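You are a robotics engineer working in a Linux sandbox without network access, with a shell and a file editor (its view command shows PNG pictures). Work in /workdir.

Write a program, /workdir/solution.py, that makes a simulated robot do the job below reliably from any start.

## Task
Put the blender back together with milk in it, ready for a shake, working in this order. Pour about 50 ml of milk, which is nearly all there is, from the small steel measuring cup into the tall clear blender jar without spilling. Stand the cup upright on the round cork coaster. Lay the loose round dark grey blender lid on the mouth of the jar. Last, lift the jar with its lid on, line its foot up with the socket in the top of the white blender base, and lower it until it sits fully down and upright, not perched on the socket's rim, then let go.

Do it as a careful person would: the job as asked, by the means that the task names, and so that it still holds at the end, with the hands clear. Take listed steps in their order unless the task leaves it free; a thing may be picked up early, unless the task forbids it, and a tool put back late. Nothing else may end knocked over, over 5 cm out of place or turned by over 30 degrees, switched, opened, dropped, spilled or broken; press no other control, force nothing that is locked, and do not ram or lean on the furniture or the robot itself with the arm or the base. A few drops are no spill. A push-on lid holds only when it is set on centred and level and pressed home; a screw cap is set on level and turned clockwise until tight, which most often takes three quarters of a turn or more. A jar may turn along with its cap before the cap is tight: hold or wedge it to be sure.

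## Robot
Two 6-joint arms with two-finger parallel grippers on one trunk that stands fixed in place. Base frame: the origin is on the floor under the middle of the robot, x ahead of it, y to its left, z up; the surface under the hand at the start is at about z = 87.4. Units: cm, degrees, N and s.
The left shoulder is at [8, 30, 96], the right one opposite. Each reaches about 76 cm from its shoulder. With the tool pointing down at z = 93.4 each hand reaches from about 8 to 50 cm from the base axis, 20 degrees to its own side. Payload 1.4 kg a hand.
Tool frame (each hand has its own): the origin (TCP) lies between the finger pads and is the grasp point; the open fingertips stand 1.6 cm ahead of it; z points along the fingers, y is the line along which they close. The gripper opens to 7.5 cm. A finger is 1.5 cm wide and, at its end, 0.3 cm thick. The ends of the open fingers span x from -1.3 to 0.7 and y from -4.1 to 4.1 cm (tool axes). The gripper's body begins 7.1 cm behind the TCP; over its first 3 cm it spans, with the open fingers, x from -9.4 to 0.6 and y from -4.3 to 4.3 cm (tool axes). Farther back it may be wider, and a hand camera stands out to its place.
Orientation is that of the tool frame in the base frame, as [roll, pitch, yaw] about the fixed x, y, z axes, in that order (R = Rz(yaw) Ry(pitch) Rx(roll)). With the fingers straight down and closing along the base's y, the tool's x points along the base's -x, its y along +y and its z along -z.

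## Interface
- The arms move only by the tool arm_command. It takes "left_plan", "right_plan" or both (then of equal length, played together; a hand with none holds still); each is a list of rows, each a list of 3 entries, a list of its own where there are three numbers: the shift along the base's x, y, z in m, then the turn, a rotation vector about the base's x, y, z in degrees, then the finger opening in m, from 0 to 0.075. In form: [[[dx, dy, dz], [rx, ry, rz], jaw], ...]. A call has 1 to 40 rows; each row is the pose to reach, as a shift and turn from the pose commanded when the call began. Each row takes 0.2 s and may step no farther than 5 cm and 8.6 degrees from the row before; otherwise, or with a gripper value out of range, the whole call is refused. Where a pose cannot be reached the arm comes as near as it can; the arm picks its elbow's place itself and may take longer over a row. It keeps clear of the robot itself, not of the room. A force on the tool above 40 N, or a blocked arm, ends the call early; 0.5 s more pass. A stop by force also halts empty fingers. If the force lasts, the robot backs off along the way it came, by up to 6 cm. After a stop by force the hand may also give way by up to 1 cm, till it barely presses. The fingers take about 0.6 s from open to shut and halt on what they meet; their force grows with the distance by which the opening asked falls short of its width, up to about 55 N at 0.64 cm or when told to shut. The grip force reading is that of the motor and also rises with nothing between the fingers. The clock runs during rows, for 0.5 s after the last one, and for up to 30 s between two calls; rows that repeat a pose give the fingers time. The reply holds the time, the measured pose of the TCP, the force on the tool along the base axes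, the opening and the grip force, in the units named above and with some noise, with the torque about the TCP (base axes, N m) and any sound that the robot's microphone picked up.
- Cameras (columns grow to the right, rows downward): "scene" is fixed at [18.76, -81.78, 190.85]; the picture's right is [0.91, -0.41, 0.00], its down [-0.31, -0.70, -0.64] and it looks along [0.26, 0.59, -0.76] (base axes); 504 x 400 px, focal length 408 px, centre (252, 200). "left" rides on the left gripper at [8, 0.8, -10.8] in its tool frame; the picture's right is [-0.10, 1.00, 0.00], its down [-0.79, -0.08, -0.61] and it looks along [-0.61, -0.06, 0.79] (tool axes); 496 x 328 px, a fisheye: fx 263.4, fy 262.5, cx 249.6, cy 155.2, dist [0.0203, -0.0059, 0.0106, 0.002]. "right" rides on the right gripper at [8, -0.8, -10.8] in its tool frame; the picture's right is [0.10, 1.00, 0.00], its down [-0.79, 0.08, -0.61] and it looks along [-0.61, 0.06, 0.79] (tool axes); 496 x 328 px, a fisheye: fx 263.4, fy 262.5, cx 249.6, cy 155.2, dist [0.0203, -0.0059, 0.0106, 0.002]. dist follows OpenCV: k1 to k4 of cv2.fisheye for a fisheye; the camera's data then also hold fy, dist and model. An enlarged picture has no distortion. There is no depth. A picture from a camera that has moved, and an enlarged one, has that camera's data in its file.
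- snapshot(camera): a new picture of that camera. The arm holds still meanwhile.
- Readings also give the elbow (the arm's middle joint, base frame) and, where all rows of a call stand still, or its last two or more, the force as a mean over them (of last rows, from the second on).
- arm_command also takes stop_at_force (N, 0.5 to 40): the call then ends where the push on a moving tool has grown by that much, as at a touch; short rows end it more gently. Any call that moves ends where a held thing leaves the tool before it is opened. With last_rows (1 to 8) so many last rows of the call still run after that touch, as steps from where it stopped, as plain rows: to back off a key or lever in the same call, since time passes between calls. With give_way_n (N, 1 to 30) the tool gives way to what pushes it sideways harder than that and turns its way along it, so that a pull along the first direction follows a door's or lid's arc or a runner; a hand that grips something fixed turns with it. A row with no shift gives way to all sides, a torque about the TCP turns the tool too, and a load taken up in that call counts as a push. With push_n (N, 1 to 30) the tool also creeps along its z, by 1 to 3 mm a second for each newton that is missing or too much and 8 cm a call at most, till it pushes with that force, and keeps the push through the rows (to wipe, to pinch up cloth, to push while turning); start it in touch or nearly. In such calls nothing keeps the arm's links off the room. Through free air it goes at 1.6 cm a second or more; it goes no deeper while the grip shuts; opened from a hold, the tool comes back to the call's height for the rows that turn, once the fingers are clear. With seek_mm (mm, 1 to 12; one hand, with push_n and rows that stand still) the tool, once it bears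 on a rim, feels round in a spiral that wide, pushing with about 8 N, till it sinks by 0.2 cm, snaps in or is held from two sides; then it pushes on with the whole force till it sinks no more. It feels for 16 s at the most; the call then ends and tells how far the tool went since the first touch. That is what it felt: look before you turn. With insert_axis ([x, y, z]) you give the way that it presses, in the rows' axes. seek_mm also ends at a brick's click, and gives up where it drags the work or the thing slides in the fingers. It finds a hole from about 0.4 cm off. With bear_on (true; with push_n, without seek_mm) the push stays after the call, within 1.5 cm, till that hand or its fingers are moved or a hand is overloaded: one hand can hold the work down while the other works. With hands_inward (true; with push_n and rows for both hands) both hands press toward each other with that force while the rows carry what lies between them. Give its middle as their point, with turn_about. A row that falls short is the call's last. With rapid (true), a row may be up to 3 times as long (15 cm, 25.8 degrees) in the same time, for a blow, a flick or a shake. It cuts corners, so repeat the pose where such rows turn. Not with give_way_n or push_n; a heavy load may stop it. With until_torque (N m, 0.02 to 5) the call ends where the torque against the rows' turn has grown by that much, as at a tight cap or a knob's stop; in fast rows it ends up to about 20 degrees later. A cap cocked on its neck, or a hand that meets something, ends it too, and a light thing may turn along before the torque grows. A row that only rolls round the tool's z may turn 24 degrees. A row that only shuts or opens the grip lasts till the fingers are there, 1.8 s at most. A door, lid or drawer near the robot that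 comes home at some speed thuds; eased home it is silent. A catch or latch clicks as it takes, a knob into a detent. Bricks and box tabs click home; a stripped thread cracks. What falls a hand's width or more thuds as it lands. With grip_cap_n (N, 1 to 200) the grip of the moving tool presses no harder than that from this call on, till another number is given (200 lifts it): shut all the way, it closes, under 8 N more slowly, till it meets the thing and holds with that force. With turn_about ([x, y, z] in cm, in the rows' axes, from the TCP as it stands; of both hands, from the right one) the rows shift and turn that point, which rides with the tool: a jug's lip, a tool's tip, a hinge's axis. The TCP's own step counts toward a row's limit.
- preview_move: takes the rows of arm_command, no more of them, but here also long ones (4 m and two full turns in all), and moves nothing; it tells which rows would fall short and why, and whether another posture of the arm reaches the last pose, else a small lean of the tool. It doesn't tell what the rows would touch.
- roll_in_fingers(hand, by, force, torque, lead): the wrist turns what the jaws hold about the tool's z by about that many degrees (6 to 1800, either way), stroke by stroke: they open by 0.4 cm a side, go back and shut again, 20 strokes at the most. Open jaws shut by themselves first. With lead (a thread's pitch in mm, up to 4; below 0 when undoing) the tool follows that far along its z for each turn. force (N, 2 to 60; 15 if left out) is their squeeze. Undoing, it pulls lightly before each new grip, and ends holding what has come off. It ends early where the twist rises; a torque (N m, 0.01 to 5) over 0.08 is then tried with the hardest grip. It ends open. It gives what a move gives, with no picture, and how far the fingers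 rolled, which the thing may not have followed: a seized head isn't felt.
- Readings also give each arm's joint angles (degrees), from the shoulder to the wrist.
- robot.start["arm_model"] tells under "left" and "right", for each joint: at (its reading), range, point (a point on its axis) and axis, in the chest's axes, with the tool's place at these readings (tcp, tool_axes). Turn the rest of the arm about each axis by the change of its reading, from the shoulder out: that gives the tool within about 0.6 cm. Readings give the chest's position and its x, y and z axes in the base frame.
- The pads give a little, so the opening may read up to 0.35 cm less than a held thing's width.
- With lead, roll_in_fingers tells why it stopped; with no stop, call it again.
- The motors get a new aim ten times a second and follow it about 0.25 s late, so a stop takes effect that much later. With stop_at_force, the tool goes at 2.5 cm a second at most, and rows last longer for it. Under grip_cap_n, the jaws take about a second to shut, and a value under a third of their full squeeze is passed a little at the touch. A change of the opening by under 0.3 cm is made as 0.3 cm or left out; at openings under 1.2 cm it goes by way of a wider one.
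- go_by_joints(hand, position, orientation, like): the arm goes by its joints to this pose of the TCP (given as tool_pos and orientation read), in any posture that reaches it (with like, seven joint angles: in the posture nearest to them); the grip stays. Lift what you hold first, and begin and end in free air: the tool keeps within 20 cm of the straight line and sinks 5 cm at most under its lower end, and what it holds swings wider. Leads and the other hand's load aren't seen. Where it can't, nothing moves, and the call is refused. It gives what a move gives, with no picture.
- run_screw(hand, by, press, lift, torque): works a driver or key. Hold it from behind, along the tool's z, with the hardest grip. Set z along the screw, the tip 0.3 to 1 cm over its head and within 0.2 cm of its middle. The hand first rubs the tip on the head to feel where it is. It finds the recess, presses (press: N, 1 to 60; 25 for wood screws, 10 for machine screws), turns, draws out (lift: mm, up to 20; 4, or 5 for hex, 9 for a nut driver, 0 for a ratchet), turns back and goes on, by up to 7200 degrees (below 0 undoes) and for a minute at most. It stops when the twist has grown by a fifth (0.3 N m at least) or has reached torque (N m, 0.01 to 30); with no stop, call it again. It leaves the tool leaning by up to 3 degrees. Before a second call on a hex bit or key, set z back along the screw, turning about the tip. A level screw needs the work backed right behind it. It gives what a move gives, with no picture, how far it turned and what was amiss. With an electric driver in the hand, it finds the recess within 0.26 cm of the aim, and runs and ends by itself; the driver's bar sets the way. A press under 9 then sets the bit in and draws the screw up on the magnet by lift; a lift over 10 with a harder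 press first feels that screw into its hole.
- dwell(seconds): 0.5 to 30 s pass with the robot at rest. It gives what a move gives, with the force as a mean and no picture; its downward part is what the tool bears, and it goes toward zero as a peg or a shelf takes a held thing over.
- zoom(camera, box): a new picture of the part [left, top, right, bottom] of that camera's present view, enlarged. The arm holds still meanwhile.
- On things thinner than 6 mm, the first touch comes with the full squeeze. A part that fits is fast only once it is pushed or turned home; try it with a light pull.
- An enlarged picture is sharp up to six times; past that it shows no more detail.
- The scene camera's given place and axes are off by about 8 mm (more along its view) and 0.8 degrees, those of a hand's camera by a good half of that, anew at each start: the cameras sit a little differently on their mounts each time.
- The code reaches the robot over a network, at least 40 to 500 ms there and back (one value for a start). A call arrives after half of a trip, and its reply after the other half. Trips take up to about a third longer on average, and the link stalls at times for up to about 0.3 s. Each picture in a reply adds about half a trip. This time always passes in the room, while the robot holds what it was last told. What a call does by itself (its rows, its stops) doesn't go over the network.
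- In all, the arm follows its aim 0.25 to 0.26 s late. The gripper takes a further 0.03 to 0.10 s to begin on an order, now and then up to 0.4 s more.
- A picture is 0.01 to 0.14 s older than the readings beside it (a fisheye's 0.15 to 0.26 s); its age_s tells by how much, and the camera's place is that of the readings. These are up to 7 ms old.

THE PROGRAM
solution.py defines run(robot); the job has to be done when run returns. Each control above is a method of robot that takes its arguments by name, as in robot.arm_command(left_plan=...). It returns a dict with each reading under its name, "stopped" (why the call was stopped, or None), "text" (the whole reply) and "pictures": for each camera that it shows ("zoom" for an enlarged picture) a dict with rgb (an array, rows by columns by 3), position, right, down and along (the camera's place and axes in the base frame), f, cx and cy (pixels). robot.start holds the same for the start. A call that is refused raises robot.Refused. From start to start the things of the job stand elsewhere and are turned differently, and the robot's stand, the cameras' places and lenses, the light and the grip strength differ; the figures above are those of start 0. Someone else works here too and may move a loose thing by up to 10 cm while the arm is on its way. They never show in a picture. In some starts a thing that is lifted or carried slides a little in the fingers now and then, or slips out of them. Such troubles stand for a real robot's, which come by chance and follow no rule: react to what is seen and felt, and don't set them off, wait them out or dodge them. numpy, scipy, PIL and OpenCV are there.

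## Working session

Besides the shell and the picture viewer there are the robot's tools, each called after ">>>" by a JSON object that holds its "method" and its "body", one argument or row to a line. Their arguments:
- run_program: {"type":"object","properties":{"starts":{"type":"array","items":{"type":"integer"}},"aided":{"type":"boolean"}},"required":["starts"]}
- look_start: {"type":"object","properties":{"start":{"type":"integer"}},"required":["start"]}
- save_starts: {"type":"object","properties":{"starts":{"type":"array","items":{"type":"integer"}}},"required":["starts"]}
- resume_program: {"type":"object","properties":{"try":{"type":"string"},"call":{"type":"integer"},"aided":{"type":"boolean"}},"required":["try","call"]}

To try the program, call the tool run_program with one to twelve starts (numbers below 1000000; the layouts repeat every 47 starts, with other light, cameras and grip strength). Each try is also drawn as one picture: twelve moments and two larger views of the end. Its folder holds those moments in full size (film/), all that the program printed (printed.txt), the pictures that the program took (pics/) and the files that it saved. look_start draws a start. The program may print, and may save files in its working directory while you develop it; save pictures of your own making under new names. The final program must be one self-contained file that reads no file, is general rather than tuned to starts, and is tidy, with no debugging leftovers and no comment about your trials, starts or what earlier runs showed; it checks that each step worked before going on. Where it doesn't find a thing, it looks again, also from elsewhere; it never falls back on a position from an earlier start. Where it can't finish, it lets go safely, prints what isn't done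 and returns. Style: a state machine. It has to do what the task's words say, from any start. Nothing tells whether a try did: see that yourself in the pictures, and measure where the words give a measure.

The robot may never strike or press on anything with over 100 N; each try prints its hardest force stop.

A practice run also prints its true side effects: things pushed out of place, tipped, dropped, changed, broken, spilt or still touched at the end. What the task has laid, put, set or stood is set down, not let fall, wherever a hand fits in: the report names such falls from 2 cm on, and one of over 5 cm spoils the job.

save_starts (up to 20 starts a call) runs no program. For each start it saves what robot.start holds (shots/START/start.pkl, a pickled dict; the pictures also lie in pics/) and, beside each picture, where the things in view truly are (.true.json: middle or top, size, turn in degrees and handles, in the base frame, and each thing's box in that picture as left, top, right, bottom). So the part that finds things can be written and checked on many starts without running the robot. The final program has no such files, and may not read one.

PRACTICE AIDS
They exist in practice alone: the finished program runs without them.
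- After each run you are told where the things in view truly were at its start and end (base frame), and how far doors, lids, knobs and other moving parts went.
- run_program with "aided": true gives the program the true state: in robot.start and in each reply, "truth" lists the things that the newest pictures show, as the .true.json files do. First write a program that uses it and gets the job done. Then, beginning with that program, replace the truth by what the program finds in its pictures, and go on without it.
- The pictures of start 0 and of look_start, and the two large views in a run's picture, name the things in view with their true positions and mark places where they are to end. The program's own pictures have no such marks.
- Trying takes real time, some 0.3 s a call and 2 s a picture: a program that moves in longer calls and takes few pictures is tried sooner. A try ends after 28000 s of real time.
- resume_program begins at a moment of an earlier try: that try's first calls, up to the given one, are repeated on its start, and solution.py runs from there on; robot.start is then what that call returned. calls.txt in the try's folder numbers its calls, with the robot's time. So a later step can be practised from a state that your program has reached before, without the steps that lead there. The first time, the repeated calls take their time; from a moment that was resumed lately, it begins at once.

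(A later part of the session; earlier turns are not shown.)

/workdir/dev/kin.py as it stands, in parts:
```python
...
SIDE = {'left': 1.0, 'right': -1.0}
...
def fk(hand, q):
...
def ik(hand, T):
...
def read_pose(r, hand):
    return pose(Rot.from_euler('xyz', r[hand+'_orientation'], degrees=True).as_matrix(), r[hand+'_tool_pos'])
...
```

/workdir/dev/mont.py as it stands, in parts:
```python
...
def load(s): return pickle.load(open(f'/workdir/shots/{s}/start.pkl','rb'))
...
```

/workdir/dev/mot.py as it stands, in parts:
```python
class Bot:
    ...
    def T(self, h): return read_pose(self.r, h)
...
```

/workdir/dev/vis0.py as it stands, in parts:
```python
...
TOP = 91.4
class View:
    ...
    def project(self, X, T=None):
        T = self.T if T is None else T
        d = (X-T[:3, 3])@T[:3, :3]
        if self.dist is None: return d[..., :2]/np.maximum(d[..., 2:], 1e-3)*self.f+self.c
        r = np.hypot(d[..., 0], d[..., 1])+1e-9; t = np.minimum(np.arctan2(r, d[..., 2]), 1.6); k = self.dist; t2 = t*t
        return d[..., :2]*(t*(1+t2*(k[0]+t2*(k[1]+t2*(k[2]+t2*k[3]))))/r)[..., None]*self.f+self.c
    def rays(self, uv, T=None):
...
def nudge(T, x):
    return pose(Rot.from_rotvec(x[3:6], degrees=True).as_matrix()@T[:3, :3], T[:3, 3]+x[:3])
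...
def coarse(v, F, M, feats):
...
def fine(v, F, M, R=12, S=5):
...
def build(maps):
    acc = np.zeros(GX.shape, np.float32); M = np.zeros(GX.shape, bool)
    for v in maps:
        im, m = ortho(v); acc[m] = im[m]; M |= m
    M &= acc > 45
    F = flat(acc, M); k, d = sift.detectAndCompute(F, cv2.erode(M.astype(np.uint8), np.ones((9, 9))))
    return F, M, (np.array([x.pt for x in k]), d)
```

>>> {"method": "run_program", "body": {
  "starts": [4],
  "aided": true
}}

```text
start 4: the program ran to its end; ended at 171 s after 73 calls; force stops 0; side effects: none; picture: runs/007_start4/film.png
truly, at the start (base frame, cm): measuring cup middle [51.2, -21.0, 94.0], turned -3.0 degrees; blender jar middle [50.9, -1.4, 102.4], turned 88.0 degrees; cork coaster middle [49.8, 24.1, 91.6], turned 127.0 degrees; blender jar lid middle [50.0, -40.0, 93.5], turned -180.0 degrees; blender base jar seat top [76.5, -16.5, 104.9], turned -80.0 degrees; knotted salt sachet middle [47.5, 48.5, 95.5], turned 180.0 degrees; blender base dial middle [66.7, -18.2, 98.4], turned to 0.0 degrees (shut 0.0, open 140.0); kettle switch middle [69.4, -31.0, 95.2], turned to 0.0 degrees (shut 0.0, open 14.0); pot cupboard right door middle [39.9, 37.1, 48.7], turned to 0.0 degrees (shut 0.0, open 100.0); broccoli floret middle [70.2, 20.8, 100.8], turned -107.0 degrees; broccoli floret middle [68.2, 18.7, 105.2], turned -104.0 degrees; broccoli floret middle [68.3, 15.1, 101.3], turned -31.0 degrees; breakfast top drawer middle [57.8, -1.7, 70.4], slid to 0.0 (shut 0.0, open 40.0); crumpled freezer bag middle [57.0, 64.0, 93.1], turned 180.0 degrees
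truly, at the end (base frame, cm): measuring cup middle [51.2, -21.0, 94.0], turned -3.0 degrees; blender jar middle [50.9, -1.4, 102.4], turned 88.0 degrees; cork coaster middle [49.8, 24.1, 91.6], turned 127.0 degrees; blender jar lid middle [50.0, -40.0, 93.5], turned -180.0 degrees; blender base jar seat top [76.5, -16.5, 104.9], turned -80.0 degrees; knotted salt sachet middle [47.5, 48.5, 95.5], turned 180.0 degrees; blender base dial middle [66.7, -18.2, 98.4], turned to 0.0 degrees (shut 0.0, open 140.0)
truly, parts that move: blender base dial turns from 0 (shut) to 140 (open) degrees: 0 at the start, 0 to 0 on the way, 0 at the end; kettle switch turns from 0 (shut) to 14 (open) degrees: 0 at the start, 0 to 0 on the way, 0 at the end; pot cupboard right door turns from 0 (shut) to 100 (open) degrees: 0 at the start, 0 to 0 on the way, 0 at the end; breakfast top drawer slides from 0 (shut) to 400 (open) mm: 0 at the start, 0 to 0 on the way, 0 at the end; coffee maker brew button slides from 0 (shut) to 3 (open) mm: -0 at the start, -0 to -0 on the way, -0 at the end; toaster cancel button slides from 0 (shut) to 2 (open) mm: -0 at the start, -0 to -0 on the way, -0 at the end; coffee maker lid turns from 0 (shut) to 100 (open) degrees: -0 at the start, -0 to -0 on the way, -0 at the end
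```

```bash
cd /workdir; python3 - <<'E'
import pickle,cv2,numpy as np
L=pickle.load(open('/workdir/runs/007_start4/log.pkl','rb'))
ims=[r['pictures']['zoom']['rgb'] for t,r in L if t=='hzoom']
print([ (i.shape) for i in ims]); print([(r['text'],{k:v for k,v in r['pictures']['zoom'].items() if k!='rgb'}) for t,r in L if t=='hzoom'][0])
cv2.imwrite('/workdir/dev/a.png',np.vstack([np.hstack(ims[i:i+3]) for i in range(0,9,3)])[...,::-1])
E
```

```text
[(496, 496, 3), (496, 496, 3), (496, 496, 3), (496, 496, 3), (496, 496, 3), (496, 496, 3), (496, 496, 3), (496, 496, 3), (496, 496, 3)]
('0.98 times; it has an f, cx and cy of its own', {'position': array([ 17.59,  -1.37, 103.79]), 'right': array([ 0.4579,  0.7037, -0.5432]), 'down': array([-0.33  ,  0.7019,  0.6312]), 'along': array([ 0.8254, -0.1098,  0.5537]), 'f': 257.9, 'cx': 98.0, 'cy': 327.1, 'age_s': 0.174})
```

View /workdir/dev/a.png

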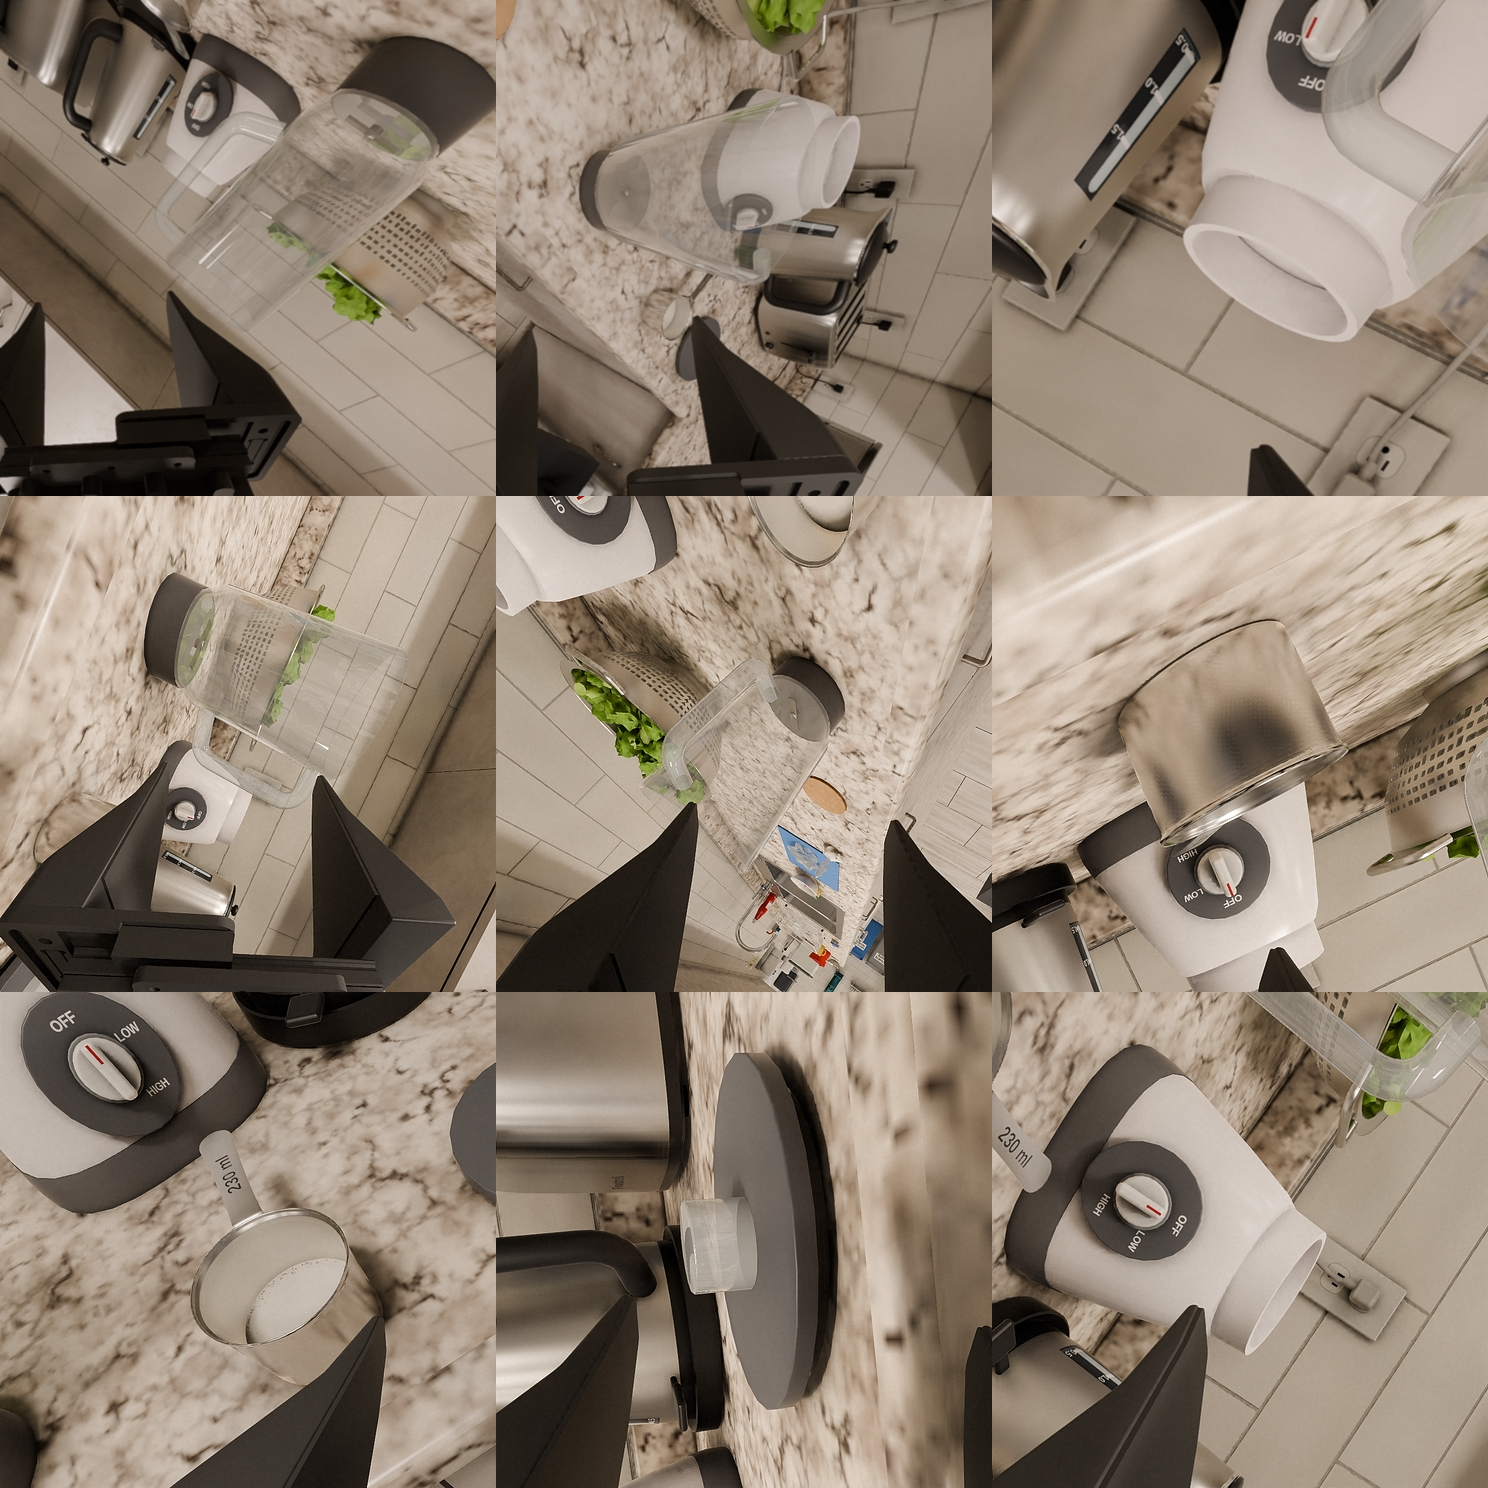

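```bash
cd /workdir/dev; cat > cal0.py <<'E'
from vis0 import *
from scipy.sparse import lil_matrix
def calibrate(S0, shots, mounts):
    """shots: (hand, q, view, uv, scene directions)"""
    n=len(shots); at={'left':6,'right':18}
    def res(x):
        S=nudge(S0,x[:6]); o=[]
        for i,(h,q,v,uv,d) in enumerate(shots):
            a=at[h]; e=x[30+6*i:36+6*i]
            C=nudge(fk(h,q+x[a:a+6]),e)@nudge(mounts[h],x[a+6:a+12])
            w=d@S[:3,:3].T; X=S[:3,3]+w*((TOP-S[2,3])/w[:,2:])
            o.append(((v.project(X,C)-uv)/0.4).ravel())
        sig=np.r_[[.6]*3,[.6]*3,np.tile([.3,.3,.5,1.5,1.5,4,.3,.3,.3,.3,.3,.3],2),np.tile([.07,.07,.07,.2,.2,.2],n)]
        return np.concatenate(o+[x/sig])
    N=sum(2*len(a[3]) for a in shots); P=30+6*n; sp=lil_matrix((N+P,P)); sp[:N,:6]=1; o=0
    for i,a in enumerate(shots):
        k=2*len(a[3]); sp[o:o+k,at[a[0]]:at[a[0]]+12]=1; sp[o:o+k,30+6*i:36+6*i]=1; o+=k
    sp[N+np.arange(P),np.arange(P)]=1
    x=np.zeros(P)
    for it in range(8):
        r=res(x); J=np.stack([(res(x+1e-4*np.eye(P)[k])-r)/1e-4 for k in range(P)],1)
        w=np.ones(len(r))
        if it>2: w[:N]=1/np.sqrt(1+r[:N]**2)
        x-=np.linalg.lstsq(J*w[:,None],r*w,rcond=None)[0]
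    return x,np.median(np.abs(res(x)[:N]))*0.4
def process(path):
    L=pickle.load(open(path,'rb')); st=L[0][1]
    maps=[View(r['pictures']['zoom']) for t,r in L if t=='map']; S0=maps[0].T.copy()
    mounts={h:np.linalg.inv(read_pose(st,h))@View(st['pictures'][h]).T for h in SIDE}
    F,M,feats=build(maps); shots=[]; idx={}
    for i,(t,r) in enumerate(L):
        if t!='hand': continue
        h=list(r['pictures'])[0]; v=View(r['pictures'][h]); n=coarse(v,F,M,feats); o=n>10 and fine(v,F,M); o=o and fine(v,F,M)
        print(i,h,n,o and (len(o[0]),round(o[2],2)))
        if not o: continue
        k=np.linspace(0,len(o[0])-1,min(len(o[0]),60)).astype(int); idx[i]=len(shots)
        shots.append((h,ik(h,read_pose(r,h)),v,o[0][k],(o[1][k]-S0[:3,3])@S0[:3,:3]))
    x,e=calibrate(S0,shots,mounts); np.set_printoptions(precision=2,suppress=True,linewidth=150)
    print(e,x[:6],'\n',x[6:18],'\n',x[18:30],'\n',x[30:].reshape(-1,6))
    S=nudge(S0,x[:6]); at={'left':6,'right':18}; views=[]; C=None
    for i,(t,r) in enumerate(L):
        if t=='start': views.append((t,None,r,None)); continue
        c=list(r['pictures'])[0]; v=View(r['pictures'][c]); Tt=None
        if t=='hand':
            a=at[c]; Tt=fk(c,ik(c,read_pose(r,c))+x[a:a+6])
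            if i in idx: Tt=nudge(Tt,x[30+6*idx[i]:36+6*idx[i]])
            C=Tt@nudge(mounts[c],x[a+6:a+12]); v.T=C
        elif t=='hzoom': v.T=C
        else:
            v.T=S
            if t=='grip': Tt=ik('right',read_pose(r,'right'))+x[18:24]
        views.append((t,v,r,Tt))
    return views
def slab(v,o,u,w,ur,wr,ppc=30,grid=True):
    a=np.arange(ur[0],ur[1],1/ppc); b=np.arange(wr[1],wr[0],-1/ppc); A,B=np.meshgrid(a,b)
    X=np.array(o)+A[...,None]*np.array(u)+B[...,None]*np.array(w); uv=v.project(X).astype(np.float32)
    im=cv2.remap(v.rgb,uv[...,0],uv[...,1],cv2.INTER_CUBIC)
    if grid:
        for i in range(int(np.ceil(ur[0])),int(ur[1])+1):
            for j in range(int(np.ceil(wr[0])),int(wr[1])+1):
                p=(int(round((i-ur[0])*ppc)),int(round((wr[1]-j)*ppc)))
                cv2.circle(im,p,2 if i%5==0 and j%5==0 else 1,(255,0,0) if i%5==0 or j%5==0 else (0,0,255),-1)
    return im
if __name__=='__main__':
    import cal0
    V=cal0.process('/workdir/runs/007_start4/log.pkl'); pickle.dump(V,open('v7.pkl','wb'))
    print([(i,t) for i,(t,*_) in enumerate(V)]); print([t for t in V[0][2]['truth'] if 'jar' in t['name'] or 'cup' in t['name']][:4])
E
python3 cal0.py
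```

```text
11 left 0 False
13 left 90 (216, np.float64(0.15))
15 left 10 False
17 left 110 (314, np.float64(0.15))
18 left 88 (242, np.float64(0.12))
19 right 83 (122, np.float64(0.15))
21 right 78 (142, np.float64(0.1))
23 right 53 (63, np.float64(0.13))
25 right 371 (372, np.float64(0.2))
27 right 50 (46, np.float64(0.24))
29 right 161 (200, np.float64(0.11))
31 right 0 False
0.08124639180055482 [ 1.47 -1.25 -1.08  0.14  0.33 -1.37] 
 [ 0.18 -0.95  0.05 -2.09 -1.88 -4.3   0.27 -0.41 -1.1  -0.38  0.22  0.12] 
 [-1.47 -0.11 -0.04  1.25 -2.32  0.44 -0.41  0.05  0.55  0.02 -0.2  -0.  ] 
 [[-0.05 -0.09 -0.07  0.04  0.03  0.05]
 [-0.07  0.16  0.05 -0.09 -0.32 -0.15]
 [-0.02  0.04 -0.02 -0.09 -0.05 -0.18]
 [ 0.05 -0.09 -0.17 -0.39  0.   -0.07]
 [ 0.03 -0.08 -0.02 -0.08 -0.06 -0.28]
 [-0.03  0.11  0.11  0.35 -0.24  0.08]
 [ 0.07 -0.01 -0.03 -0.08 -0.2  -0.02]
 [ 0.07 -0.01 -0.05 -0.19 -0.17  0.12]
 [-0.07 -0.01  0.09  0.28 -0.28 -0.02]]
[(0, 'start'), (1, 'scene'), (2, 'map'), (3, 'map'), (4, 'map'), (5, 'szoom'), (6, 'szoom'), (7, 'szoom'), (8, 'szoom'), (9, 'szoom'), (10, 'szoom'), (11, 'hand'), (12, 'hzoom'), (13, 'hand'), (14, 'hzoom'), (15, 'hand'), (16, 'hzoom'), (17, 'hand'), (18, 'hand'), (19, 'hand'), (20, 'hzoom'), (21, 'hand'), (22, 'hzoom'), (23, 'hand'), (24, 'hzoom'), (25, 'hand'), (26, 'hzoom'), (27, 'hand'), (28, 'hzoom'), (29, 'hand'), (30, 'hzoom'), (31, 'hand'), (32, 'grip'), (33, 'grip'), (34, 'grip'), (35, 'grip')]
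[{'name': 'measuring cup', 'centre': [51.2, -21.0, 94.0], 'size': [16.5, 7.8, 5.2], 'yaw': -3.0, 'tilt': 0, 'foot_top_z': [91.4, 96.6], 'handles': [[56.1, -21.2, 96.4]]}, {'name': 'blender jar', 'centre': [50.9, -1.4, 102.4], 'size': [19.6, 14.4, 22.0], 'yaw': 88.0, 'tilt': 0, 'foot_top_z': [91.4, 113.4], 'handles': [[50.7, -9.8, 105.4]]}, {'name': 'blender jar lid', 'centre': [50.0, -40.0, 93.5], 'size': [15.0, 15.0, 4.2], 'yaw': -180.0, 'tilt': 0, 'foot_top_z': [91.4, 95.6], 'handles': [[50.0, -40.0, 94.4]]}, {'name': 'blender base jar seat', 'top': [76.5, -16.5, 104.9], 'size': [10.0, 10.0], 'yaw': -80.0}]
```

```bash
cd /workdir/dev; cat > a4.py <<'E'
from cal0 import *
V=pickle.load(open('v7.pkl','rb'))
v=lambda i:V[i][1]
ex,ey,ez=np.eye(3)
ims=[slab(v(10),[50,-40,93.2],ex,ey,(-9,9),(-9,9),26),slab(v(9),[51.2-4.35,-21+.23,96.6],ex,ey,(-5,13),(-9,9),26),slab(v(8),[76.5,-16.5,107.9],ex,ey,(-9,9),(-9,9),26),
slab(v(6),[51,1.2,91.4],ex,ey,(-9,9),(-9,9),26),slab(v(7),[51,1.2,113.4],ex,ey,(-9,9),(-9,9),26),slab(v(4),[49.8,24.1,91.9],ex,ey,(-9,9),(-9,9),26)]
cv2.imwrite('a.png',np.vstack([np.hstack(ims[:3]),np.hstack(ims[3:])])[...,::-1])
E
python3 a4.py
```

```text
(no output)
```

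View /workdir/dev/a.png

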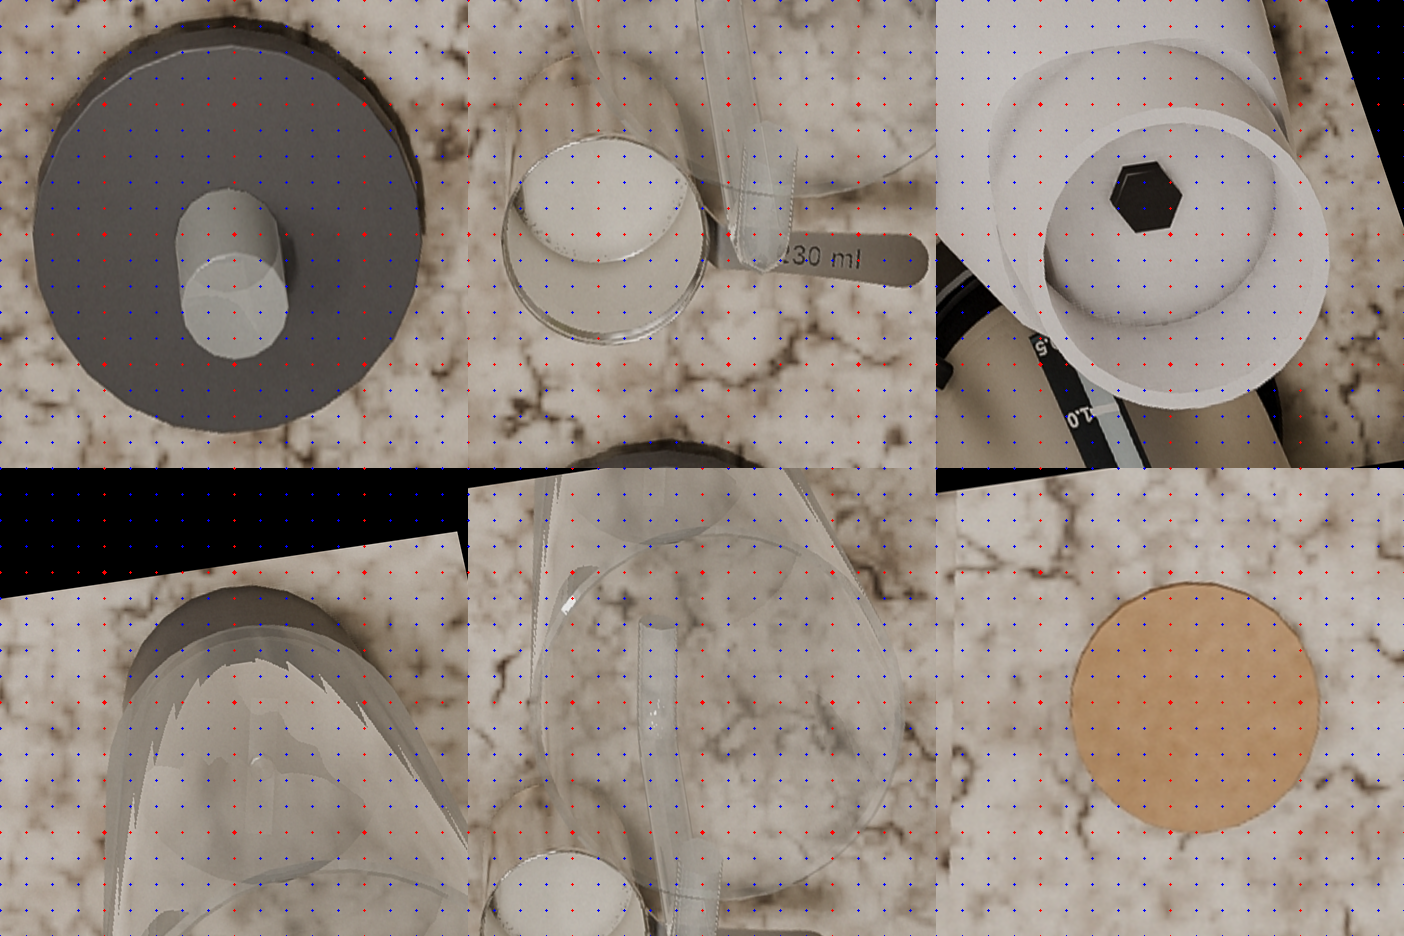

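```bash
cd /workdir/dev; cat > a4.py <<'E'
from cal0 import *
V=pickle.load(open('v7.pkl','rb'))
v=lambda i:V[i][1]
ex,ey,ez=np.eye(3)
def side(i,c,ur,wr,ppc):
    d=np.array([c[0],c[1],0])-v(i).T[:3,3]*[1,1,0]; d/=np.linalg.norm(d); u=np.cross(d,ez); print(i,v(i).T[:3,3])
    return slab(v(i),[c[0],c[1],TOP],u,ez,ur,wr,ppc)
hd=np.array([np.cos(np.radians(-92)),np.sin(np.radians(-92)),0])
a=slab(v(20),[51.6,1.1,TOP],hd,ez,(-9,14),(-2,24),32); b=slab(v(12),[51.6,1.1,TOP],hd,ez,(-9,14),(-2,24),32)
print(v(20).T[:3,3],v(12).T[:3,3])
c=side(28,[49.8,-40.1],(-8.5,8.5),(-2,6),43); d=side(24,[47.1,-20.9],(-8.5,8.5),(-1,7),43)
d=cv2.copyMakeBorder(d,0,0,0,a.shape[1]*2-c.shape[1]-d.shape[1],0)
cv2.imwrite('a.png',np.vstack([np.hstack([a,b]),np.hstack([c,d])])[...,::-1])
ims=[]
for i in range(32,36):
    ims.append(cv2.resize(v(i).rgb,None,fx=1.4,fy=1.4))
cv2.imwrite('b.png',np.vstack([np.hstack(ims[:2]),np.hstack(ims[2:])])[...,::-1])
E
python3 a4.py
```

```text
[ 21.2636418  -10.33992919 104.51034597] [ 16.64439406  -0.88473325 104.1819777 ]
28 [ 21.75666505 -36.25689465  99.19619092]
24 [ 20.52353771 -29.24257882  99.08234091]
```

View /workdir/dev/a.png

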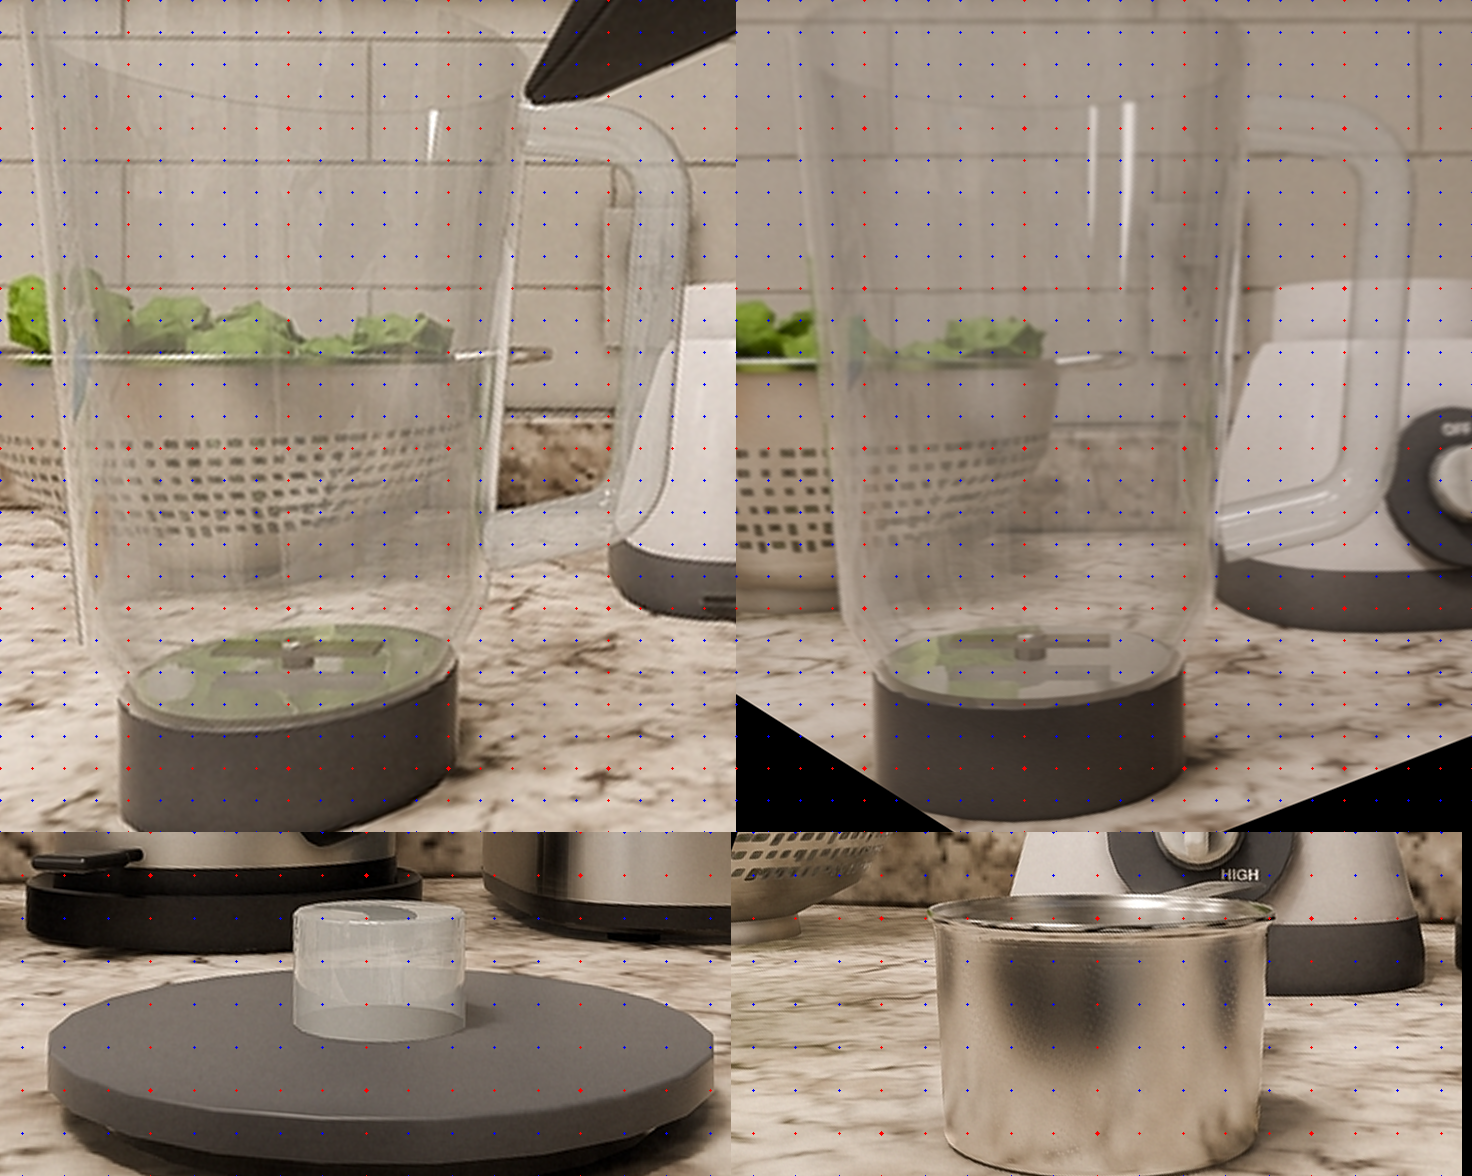

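View /workdir/dev/b.png

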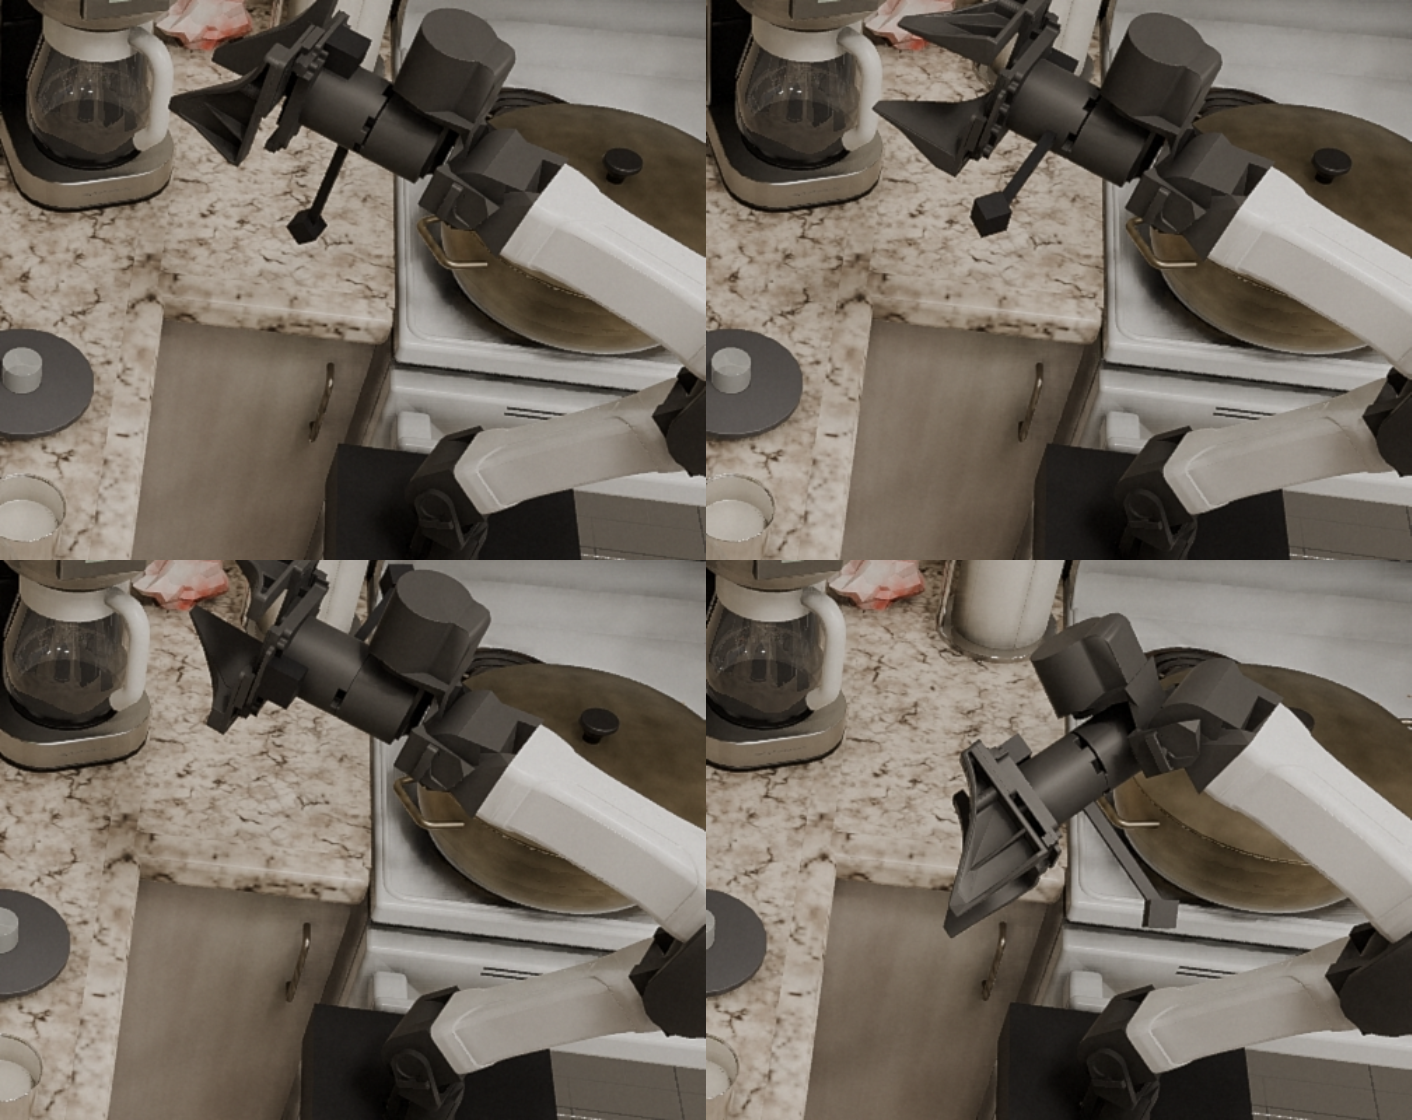

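```bash
mkdir -p /workdir/src; cd /workdir/src; cat > p10_geometry.py <<'E'
import cv2
import numpy as np
from scipy.ndimage import map_coordinates, maximum_filter
from scipy.optimize import least_squares
from scipy.spatial.transform import Rotation

# ---------------------------------------------------------------- geometry

UP = np.array([0.0, 0.0, 1.0])


class Trouble(Exception):
    """A step did not work; the state machine decides what follows."""


def spin(axis, degrees):
    """Rotation matrices about the x, y or z axis (0, 1, 2) for one angle or many."""
    a = np.radians(np.asarray(degrees, float))
    i, j = (axis + 1) % 3, (axis + 2) % 3
    R = np.zeros(a.shape + (3, 3))
    R[..., axis, axis] = 1
    R[..., i, i] = R[..., j, j] = np.cos(a)
    R[..., j, i] = np.sin(a)
    R[..., i, j] = -np.sin(a)
    return R


def pose(R=np.eye(3), p=(0, 0, 0)):
    """Homogeneous transforms from rotations and places; both may be stacked."""
    R, p = np.asarray(R, float), np.asarray(p, float)
    T = np.zeros(np.broadcast_shapes(R.shape[:-2], p.shape[:-1]) + (4, 4))
    T[..., :3, :3], T[..., :3, 3], T[..., 3, 3] = R, p, 1
    return T


inv = np.linalg.inv


def unit(v):
    return v / (np.linalg.norm(v, axis=-1, keepdims=True) + 1e-12)


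def turn(vector):
    return Rotation.from_rotvec(vector, degrees=True).as_matrix()


def turn_between(A, B):
    """Rotation vector (degrees, fixed axes) that leads from pose A to pose B."""
    R = B[..., :3, :3] @ np.swapaxes(A[..., :3, :3], -1, -2)
    return Rotation.from_matrix(R).as_rotvec(degrees=True)


def nudge(T, x):
    """T shifted by x[:3] and turned about its own origin by x[3:6], in fixed axes."""
    return pose(turn(x[3:6]) @ T[:3, :3], T[:3, 3] + x[:3])


def shifted(T, d):
    return pose(T[..., :3, :3], T[..., :3, 3] + d)


def placed(T, points):
    """Points (n, 3) of the frame T (or of many frames) in the outer frame."""
    return np.asarray(points, float) @ np.swapaxes(T[..., :3, :3], -1, -2) + T[..., None, :3, 3]


def standing(x, y, z, heading=0.0):
    return pose(spin(2, heading), np.stack(np.broadcast_arrays(x, y, z), -1))


def heading_of(T):
    return np.degrees(np.arctan2(T[..., 1, 0], T[..., 0, 0]))


def bearing(d):
    return np.degrees(np.arctan2(d[..., 1], d[..., 0]))


def tilt_of(T):
    return np.degrees(np.arccos(np.clip(T[..., 2, 2], -1, 1)))


def upright(T):
    """T turned about its origin by the least angle that makes its z vertical."""
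    return pose(turn(unit(np.cross(T[:3, 2], UP)) * tilt_of(T)) @ T[:3, :3], T[:3, 3])


def wrapped(degrees):
    return (degrees + 180) % 360 - 180


def apart(A, B):
    """Level distance between the origins of two poses."""
    return np.linalg.norm(A[..., :2, 3] - B[..., :2, 3], axis=-1)


def between(A, B, step=1.0, angle=3.0):
    """Poses from A to B, both included, on a straight line with an even turn."""
    d, w = B[:3, 3] - A[:3, 3], turn_between(A, B)
    n = int(max(np.linalg.norm(d) / step, np.linalg.norm(w) / angle)) + 2
    t = np.linspace(0, 1, n)[:, None]
    return pose(turn(t * w) @ A[:3, :3], A[:3, 3] + t * d)


def through(poses, step=1.0, angle=3.0):
    legs = [between(A, B, step, angle)[1:] for A, B in zip(poses, poses[1:])]
    return np.concatenate([np.asarray(poses[0])[None]] + legs)


def pointing(heading, lean, roll=0.0):
    """Tool orientation: fingers leaning from straight down toward a heading."""
    return spin(2, heading) @ spin(1, 180 - np.asarray(lean)) @ spin(2, roll)


E
cat > p20_arm.py <<'E'
# ---------------------------------------------------------------- the arms

SIDE = {"left": 1.0, "right": -1.0}
OTHER = {"left": "right", "right": "left"}
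UPPER_ARM, FOREARM, FOREARM_BEND, WRIST = 26.40, 25.22, 13.77, 7.41
TOOL = np.array([4.41, 0.0, 16.62])
JOINT_LOW = np.array([-148.0, -88, 2, -88, 2, -118])
JOINT_HIGH = np.array([173.0, 118, 175, 88, 178, 118])
PARKED = np.array([-70.0, -25, 120, 60, 90, 0])
WIDE = 7.5


def arm_root(hand):
    return np.array([6.0, 30.0 * SIDE[hand], 96.0])


def link_frames(hand, q):
    """Frames of upper arm, forearm, wrist and tool for joint angles (..., 6)."""
    s, q = SIDE[hand], np.asarray(q, float)
    swing = spin(2, -s * q[..., 0])
    upper = pose(swing @ spin(1, q[..., 1]), arm_root(hand) + 2 * swing[..., 0])
    fore = upper @ pose(spin(1, q[..., 2]), UPPER_ARM * UP)
    wrist = fore @ pose(spin(1, q[..., 3]), spin(1, -FOREARM_BEND) @ (FOREARM * UP))
    flange = pose(spin(0, s * (90 - q[..., 4])) @ spin(2, -s * q[..., 5]), WRIST * UP)
    return upper, fore, wrist, wrist @ flange @ pose(p=TOOL)


def forward(hand, q):
    return link_frames(hand, q)[3]


def inverse(hand, T):
    """Joint angles (elbow up) for tool poses; NaN where the arm is too short."""
    s, R = SIDE[hand], T[..., :3, :3]
    w = T[..., :3, 3] - R @ TOOL - arm_root(hand)
    swing = bearing(w)
    M = spin(2, -swing) @ R
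    pitch = (np.arctan2(M[..., 0, 2], M[..., 2, 2]) + 0.5) % (2 * np.pi) - 0.5
    N = spin(1, -np.degrees(pitch)) @ M
    yaw = np.degrees(np.arctan2(-N[..., 1, 2], N[..., 2, 2]))
    roll = np.degrees(np.arctan2(-N[..., 0, 1], N[..., 0, 0]))
    out = np.hypot(w[..., 0], w[..., 1]) - 2 - WRIST * np.sin(pitch)
    high = w[..., 2] - WRIST * np.cos(pitch)
    c = (out ** 2 + high ** 2 - UPPER_ARM ** 2 - FOREARM ** 2) / (2 * UPPER_ARM * FOREARM)
    bend = np.arccos(np.where(np.abs(c) <= 1, c, np.nan))
    inner = np.arctan2(FOREARM * np.sin(bend), UPPER_ARM + FOREARM * np.cos(bend))
    shoulder = np.degrees(np.arctan2(out, high) - inner)
    elbow = np.degrees(bend) + FOREARM_BEND
    return np.stack([-s * swing, shoulder, elbow, np.degrees(pitch) - shoulder - elbow,
                     90 - s * yaw, -s * roll], -1)


def joint_room(q):
    """Degrees to the nearest joint stop, stretched elbow or wrist lock."""
    low = JOINT_LOW + [0, 0, 24, 0, 10, 0]
    high = JOINT_HIGH - [0, 0, 0, 0, 10, 0]
    return np.nan_to_num(np.minimum(q - low, high - q).min(-1), nan=-99.0)


# Balls (x, y, z, radius) that cover each link in its own frame.
UPPER_BALLS = np.array([[0, 0, z, 4.0] for z in (9, 14, 19)] + [[0, 0, 26.4, 5.5]])
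FORE_BALLS = np.array([[-6, 0, z, 4.2] for z in (2, 7, 12, 16, 20)])
WRIST_BALLS = np.array([[0, 0, 0, 4.4], [-5.2, 0, 7.4, 4.0], [-7.6, 0, 7.4, 4.0], [-5, 0, 3.5, 3.0]])
PALM_BALLS = np.array(
    [[-4.4, 0, z, 3.4] for z in (-18, -15.5, -13, -10.5)]
    + [[x, y, -7.6, 1.6] for x in (-8.4, -4.4, -0.4) for y in (-3.2, 0, 3.2)]
    + [[-8.6, 0, -9.3, 2.0], [1.5, 0, -11.6, 0.9], [3.3, 0, -11.6, 0.9], [5.1, 0, -11.6, 0.9],
       [6.7, 0, -11.6, 0.9]])
FINGER_BALLS = np.array(
    [[-0.2, 0.25, 1.2, 0.4], [-0.9, 0.25, 0.9, 0.4], [0.2, 0.3, 0.2, 0.45], [-1.2, 0.3, 0.0, 0.45],
     [0.1, 0.4, -0.9, 0.55], [-1.6, 0.4, -1.1, 0.55], [0.0, 0.55, -2.1, 0.7], [-2.3, 0.55, -2.3, 0.7],
     [-0.2, 0.75, -3.5, 0.9], [-3.5, 0.75, -3.6, 0.9], [-0.4, 1.0, -5.3, 1.2], [-3.0, 1.0, -5.3, 1.2],
     [-5.5, 0.9, -5.0, 1.1], [-7.8, 0.8, -5.9, 1.1]])
FINGER_BALLS = np.vstack([FINGER_BALLS, FINGER_BALLS * [1, -1, 1, 1]])


def moved_balls(T, balls):
    centres = placed(T, balls[:, :3])
    return np.concatenate([centres, np.broadcast_to(balls[:, 3:], centres.shape[:-1] + (1,))], -1)


def hand_balls(hand, jaw):
    fingers = FINGER_BALLS + np.sign(FINGER_BALLS[:, 1:2]) * [0, jaw / 2, 0, 0]
    return np.vstack([fingers, PALM_BALLS, [8.7, 0.8 * SIDE[hand], -11.7, 1.7]])


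def arm_balls(hand, q, jaw):
    """All balls of an arm; those of the fingers come first."""
    upper, fore, wrist, tool = link_frames(hand, q)
    return np.concatenate([moved_balls(tool, hand_balls(hand, jaw)), moved_balls(wrist, WRIST_BALLS),
                           moved_balls(fore, FORE_BALLS), moved_balls(upper, UPPER_BALLS)], -2)


E
cd ../dev; cat > lib.py <<'E'
import glob, sys, pickle, json, os, time
exec(''.join(open(f).read() for f in sorted(glob.glob('/workdir/src/p*.py'))), globals())
np.set_printoptions(precision=2, suppress=True, linewidth=170)
def load(s): return pickle.load(open(f'/workdir/shots/{s}/start.pkl','rb'))
def truth(s): return {x['name']:x for x in json.load(open(f'/workdir/shots/{s}/pics/000_scene.true.json'))['things']}
def tile(ims,n,path='/workdir/dev/a.png'):
    ims=list(ims); h=max(i.shape[0] for i in ims); w=max(i.shape[1] for i in ims)
    ims=[np.dstack([i]*3) if i.ndim==2 else i for i in ims]
    ims=[cv2.copyMakeBorder(i,0,h-i.shape[0],0,w-i.shape[1],0) for i in ims]
    while len(ims)%n: ims.append(ims[0]*0)
    cv2.imwrite(path,np.vstack([np.hstack(ims[i:i+n]) for i in range(0,len(ims),n)])[...,::-1])
E
cat > a5.py <<'E'
import lib as L, cal0
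from lib import np,cv2,pickle,tile
V=pickle.load(open('v7.pkl','rb')); ims=[]
for i in range(32,36):
    t,v,r,q=V[i]; im=cv2.resize(v.rgb,None,fx=1.4,fy=1.4)
    for b in L.arm_balls('right',q,7.5):
        u=v.project(b[:3])*1.4; cv2.circle(im,tuple(int(x) for x in u),int(1.4*b[3]*v.f[0]/((b[:3]-v.T[:3,3])@v.T[:3,2])),(0,255,0),1)
    ims.append(im[:450,100:])
    print(L.inverse('right',L.forward('right',q))-q)
tile(ims,2)
E
python3 a5.py
```

```text
[ 0.  0.  0. -0.  0. -0.]
[ 0.  0.  0. -0.  0.  0.]
[ 0.  0.  0. -0.  0.  0.]
[-0.  0. -0.  0. -0. -0.]
```

View /workdir/dev/a.png

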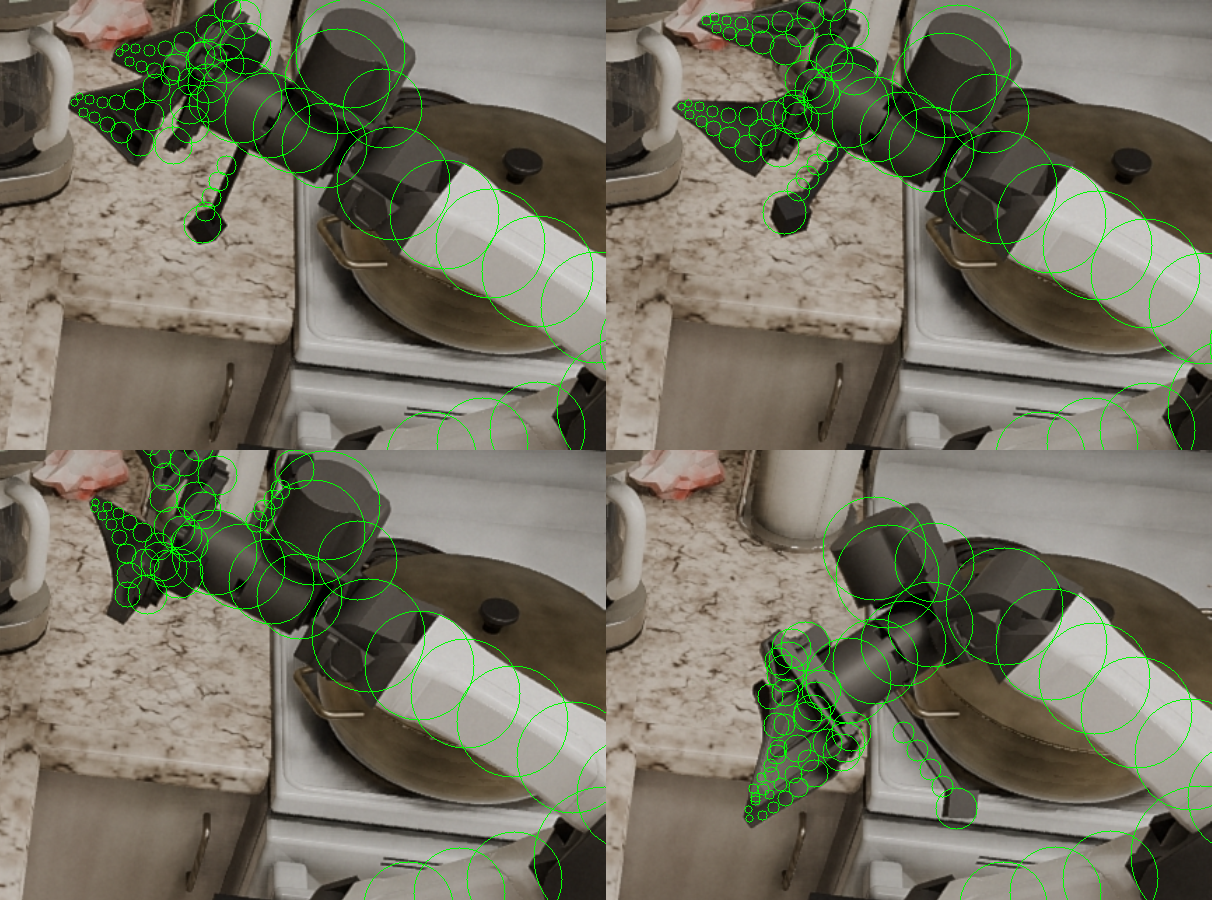

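```bash
cd /workdir/dev; cat > a5.py <<'E'
import lib as L, cal0
from lib import np,cv2,pickle,tile
from vis0 import View, read_pose, pose
d=L.load(0); v=View(d['pictures']['right']); C=np.linalg.inv(read_pose(d,'right'))@v.T
for uv in ([407,243],[70,243],[317,130],[180,119],[360,290],[90,285],[345,175]):
    r=v.rays(np.array(uv,float),C); print(uv,C[:3,3]+r*(0.7-C[0,3])/r[0])
V=pickle.load(open('v7.pkl','rb'))
# room overlay
def circ(x,y,z,r): a=np.linspace(0,2*np.pi,40); return np.c_[x+r*np.cos(a),y+r*np.sin(a),a*0+z]
def rect(x0,x1,y0,y1,z): return np.concatenate([np.linspace(a,b,30) for a,b in zip([(x0,y0,z),(x1,y0,z),(x1,y1,z),(x0,y1,z)],[(x1,y0,z),(x1,y1,z),(x0,y1,z),(x0,y0,z)])])
def room(S):
    x,y=S[:2]
    return [circ(x,y,91.4,10),circ(x,y,107.9,5.8),circ(x+1,y-19.5,91.4,8),circ(x+1,y-19.5,112,5),circ(x-2,y+31,104.4,15),
     rect(x-40,x+22,y-40,y+100,91.4),rect(x-9,x+22,y-60,y+60,137),circ(x-29,y+65,91.4,4),rect(x-13,x+15,y-58,y-34,91.4),rect(x-13,x+15,y-58,y-34,110)]
ims=[]
def draw(v,S):
    im=v.rgb.copy()
    for c in room(S):
        ok=(c-v.T[:3,3])@v.T[:3,2]>3
        for u in v.project(c[ok]): cv2.circle(im,tuple(int(k) for k in u),1,(0,255,255) if c[0,2]!=137 else (255,0,0),-1)
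    return im
for s in (1,2,32,22): ims.append(draw(View(L.load(s)['pictures']['scene']),L.truth(s)['blender base jar seat']['top']))
for i in (31,13): ims.append(draw(V[i][1],[76.9,-16.5]))
tile(ims,3)
E
python3 a5.py
```

```text
[407, 243] [ 0.7   5.89 -6.17]
[70, 243] [ 0.7  -6.11 -7.  ]
[317, 130] [0.7  3.65 1.32]
[180, 119] [ 0.7  -3.88  1.27]
[360, 290] [ 0.7   3.32 -7.86]
[90, 285] [ 0.7  -4.81 -8.28]
[345, 175] [ 0.7   4.22 -2.38]
```

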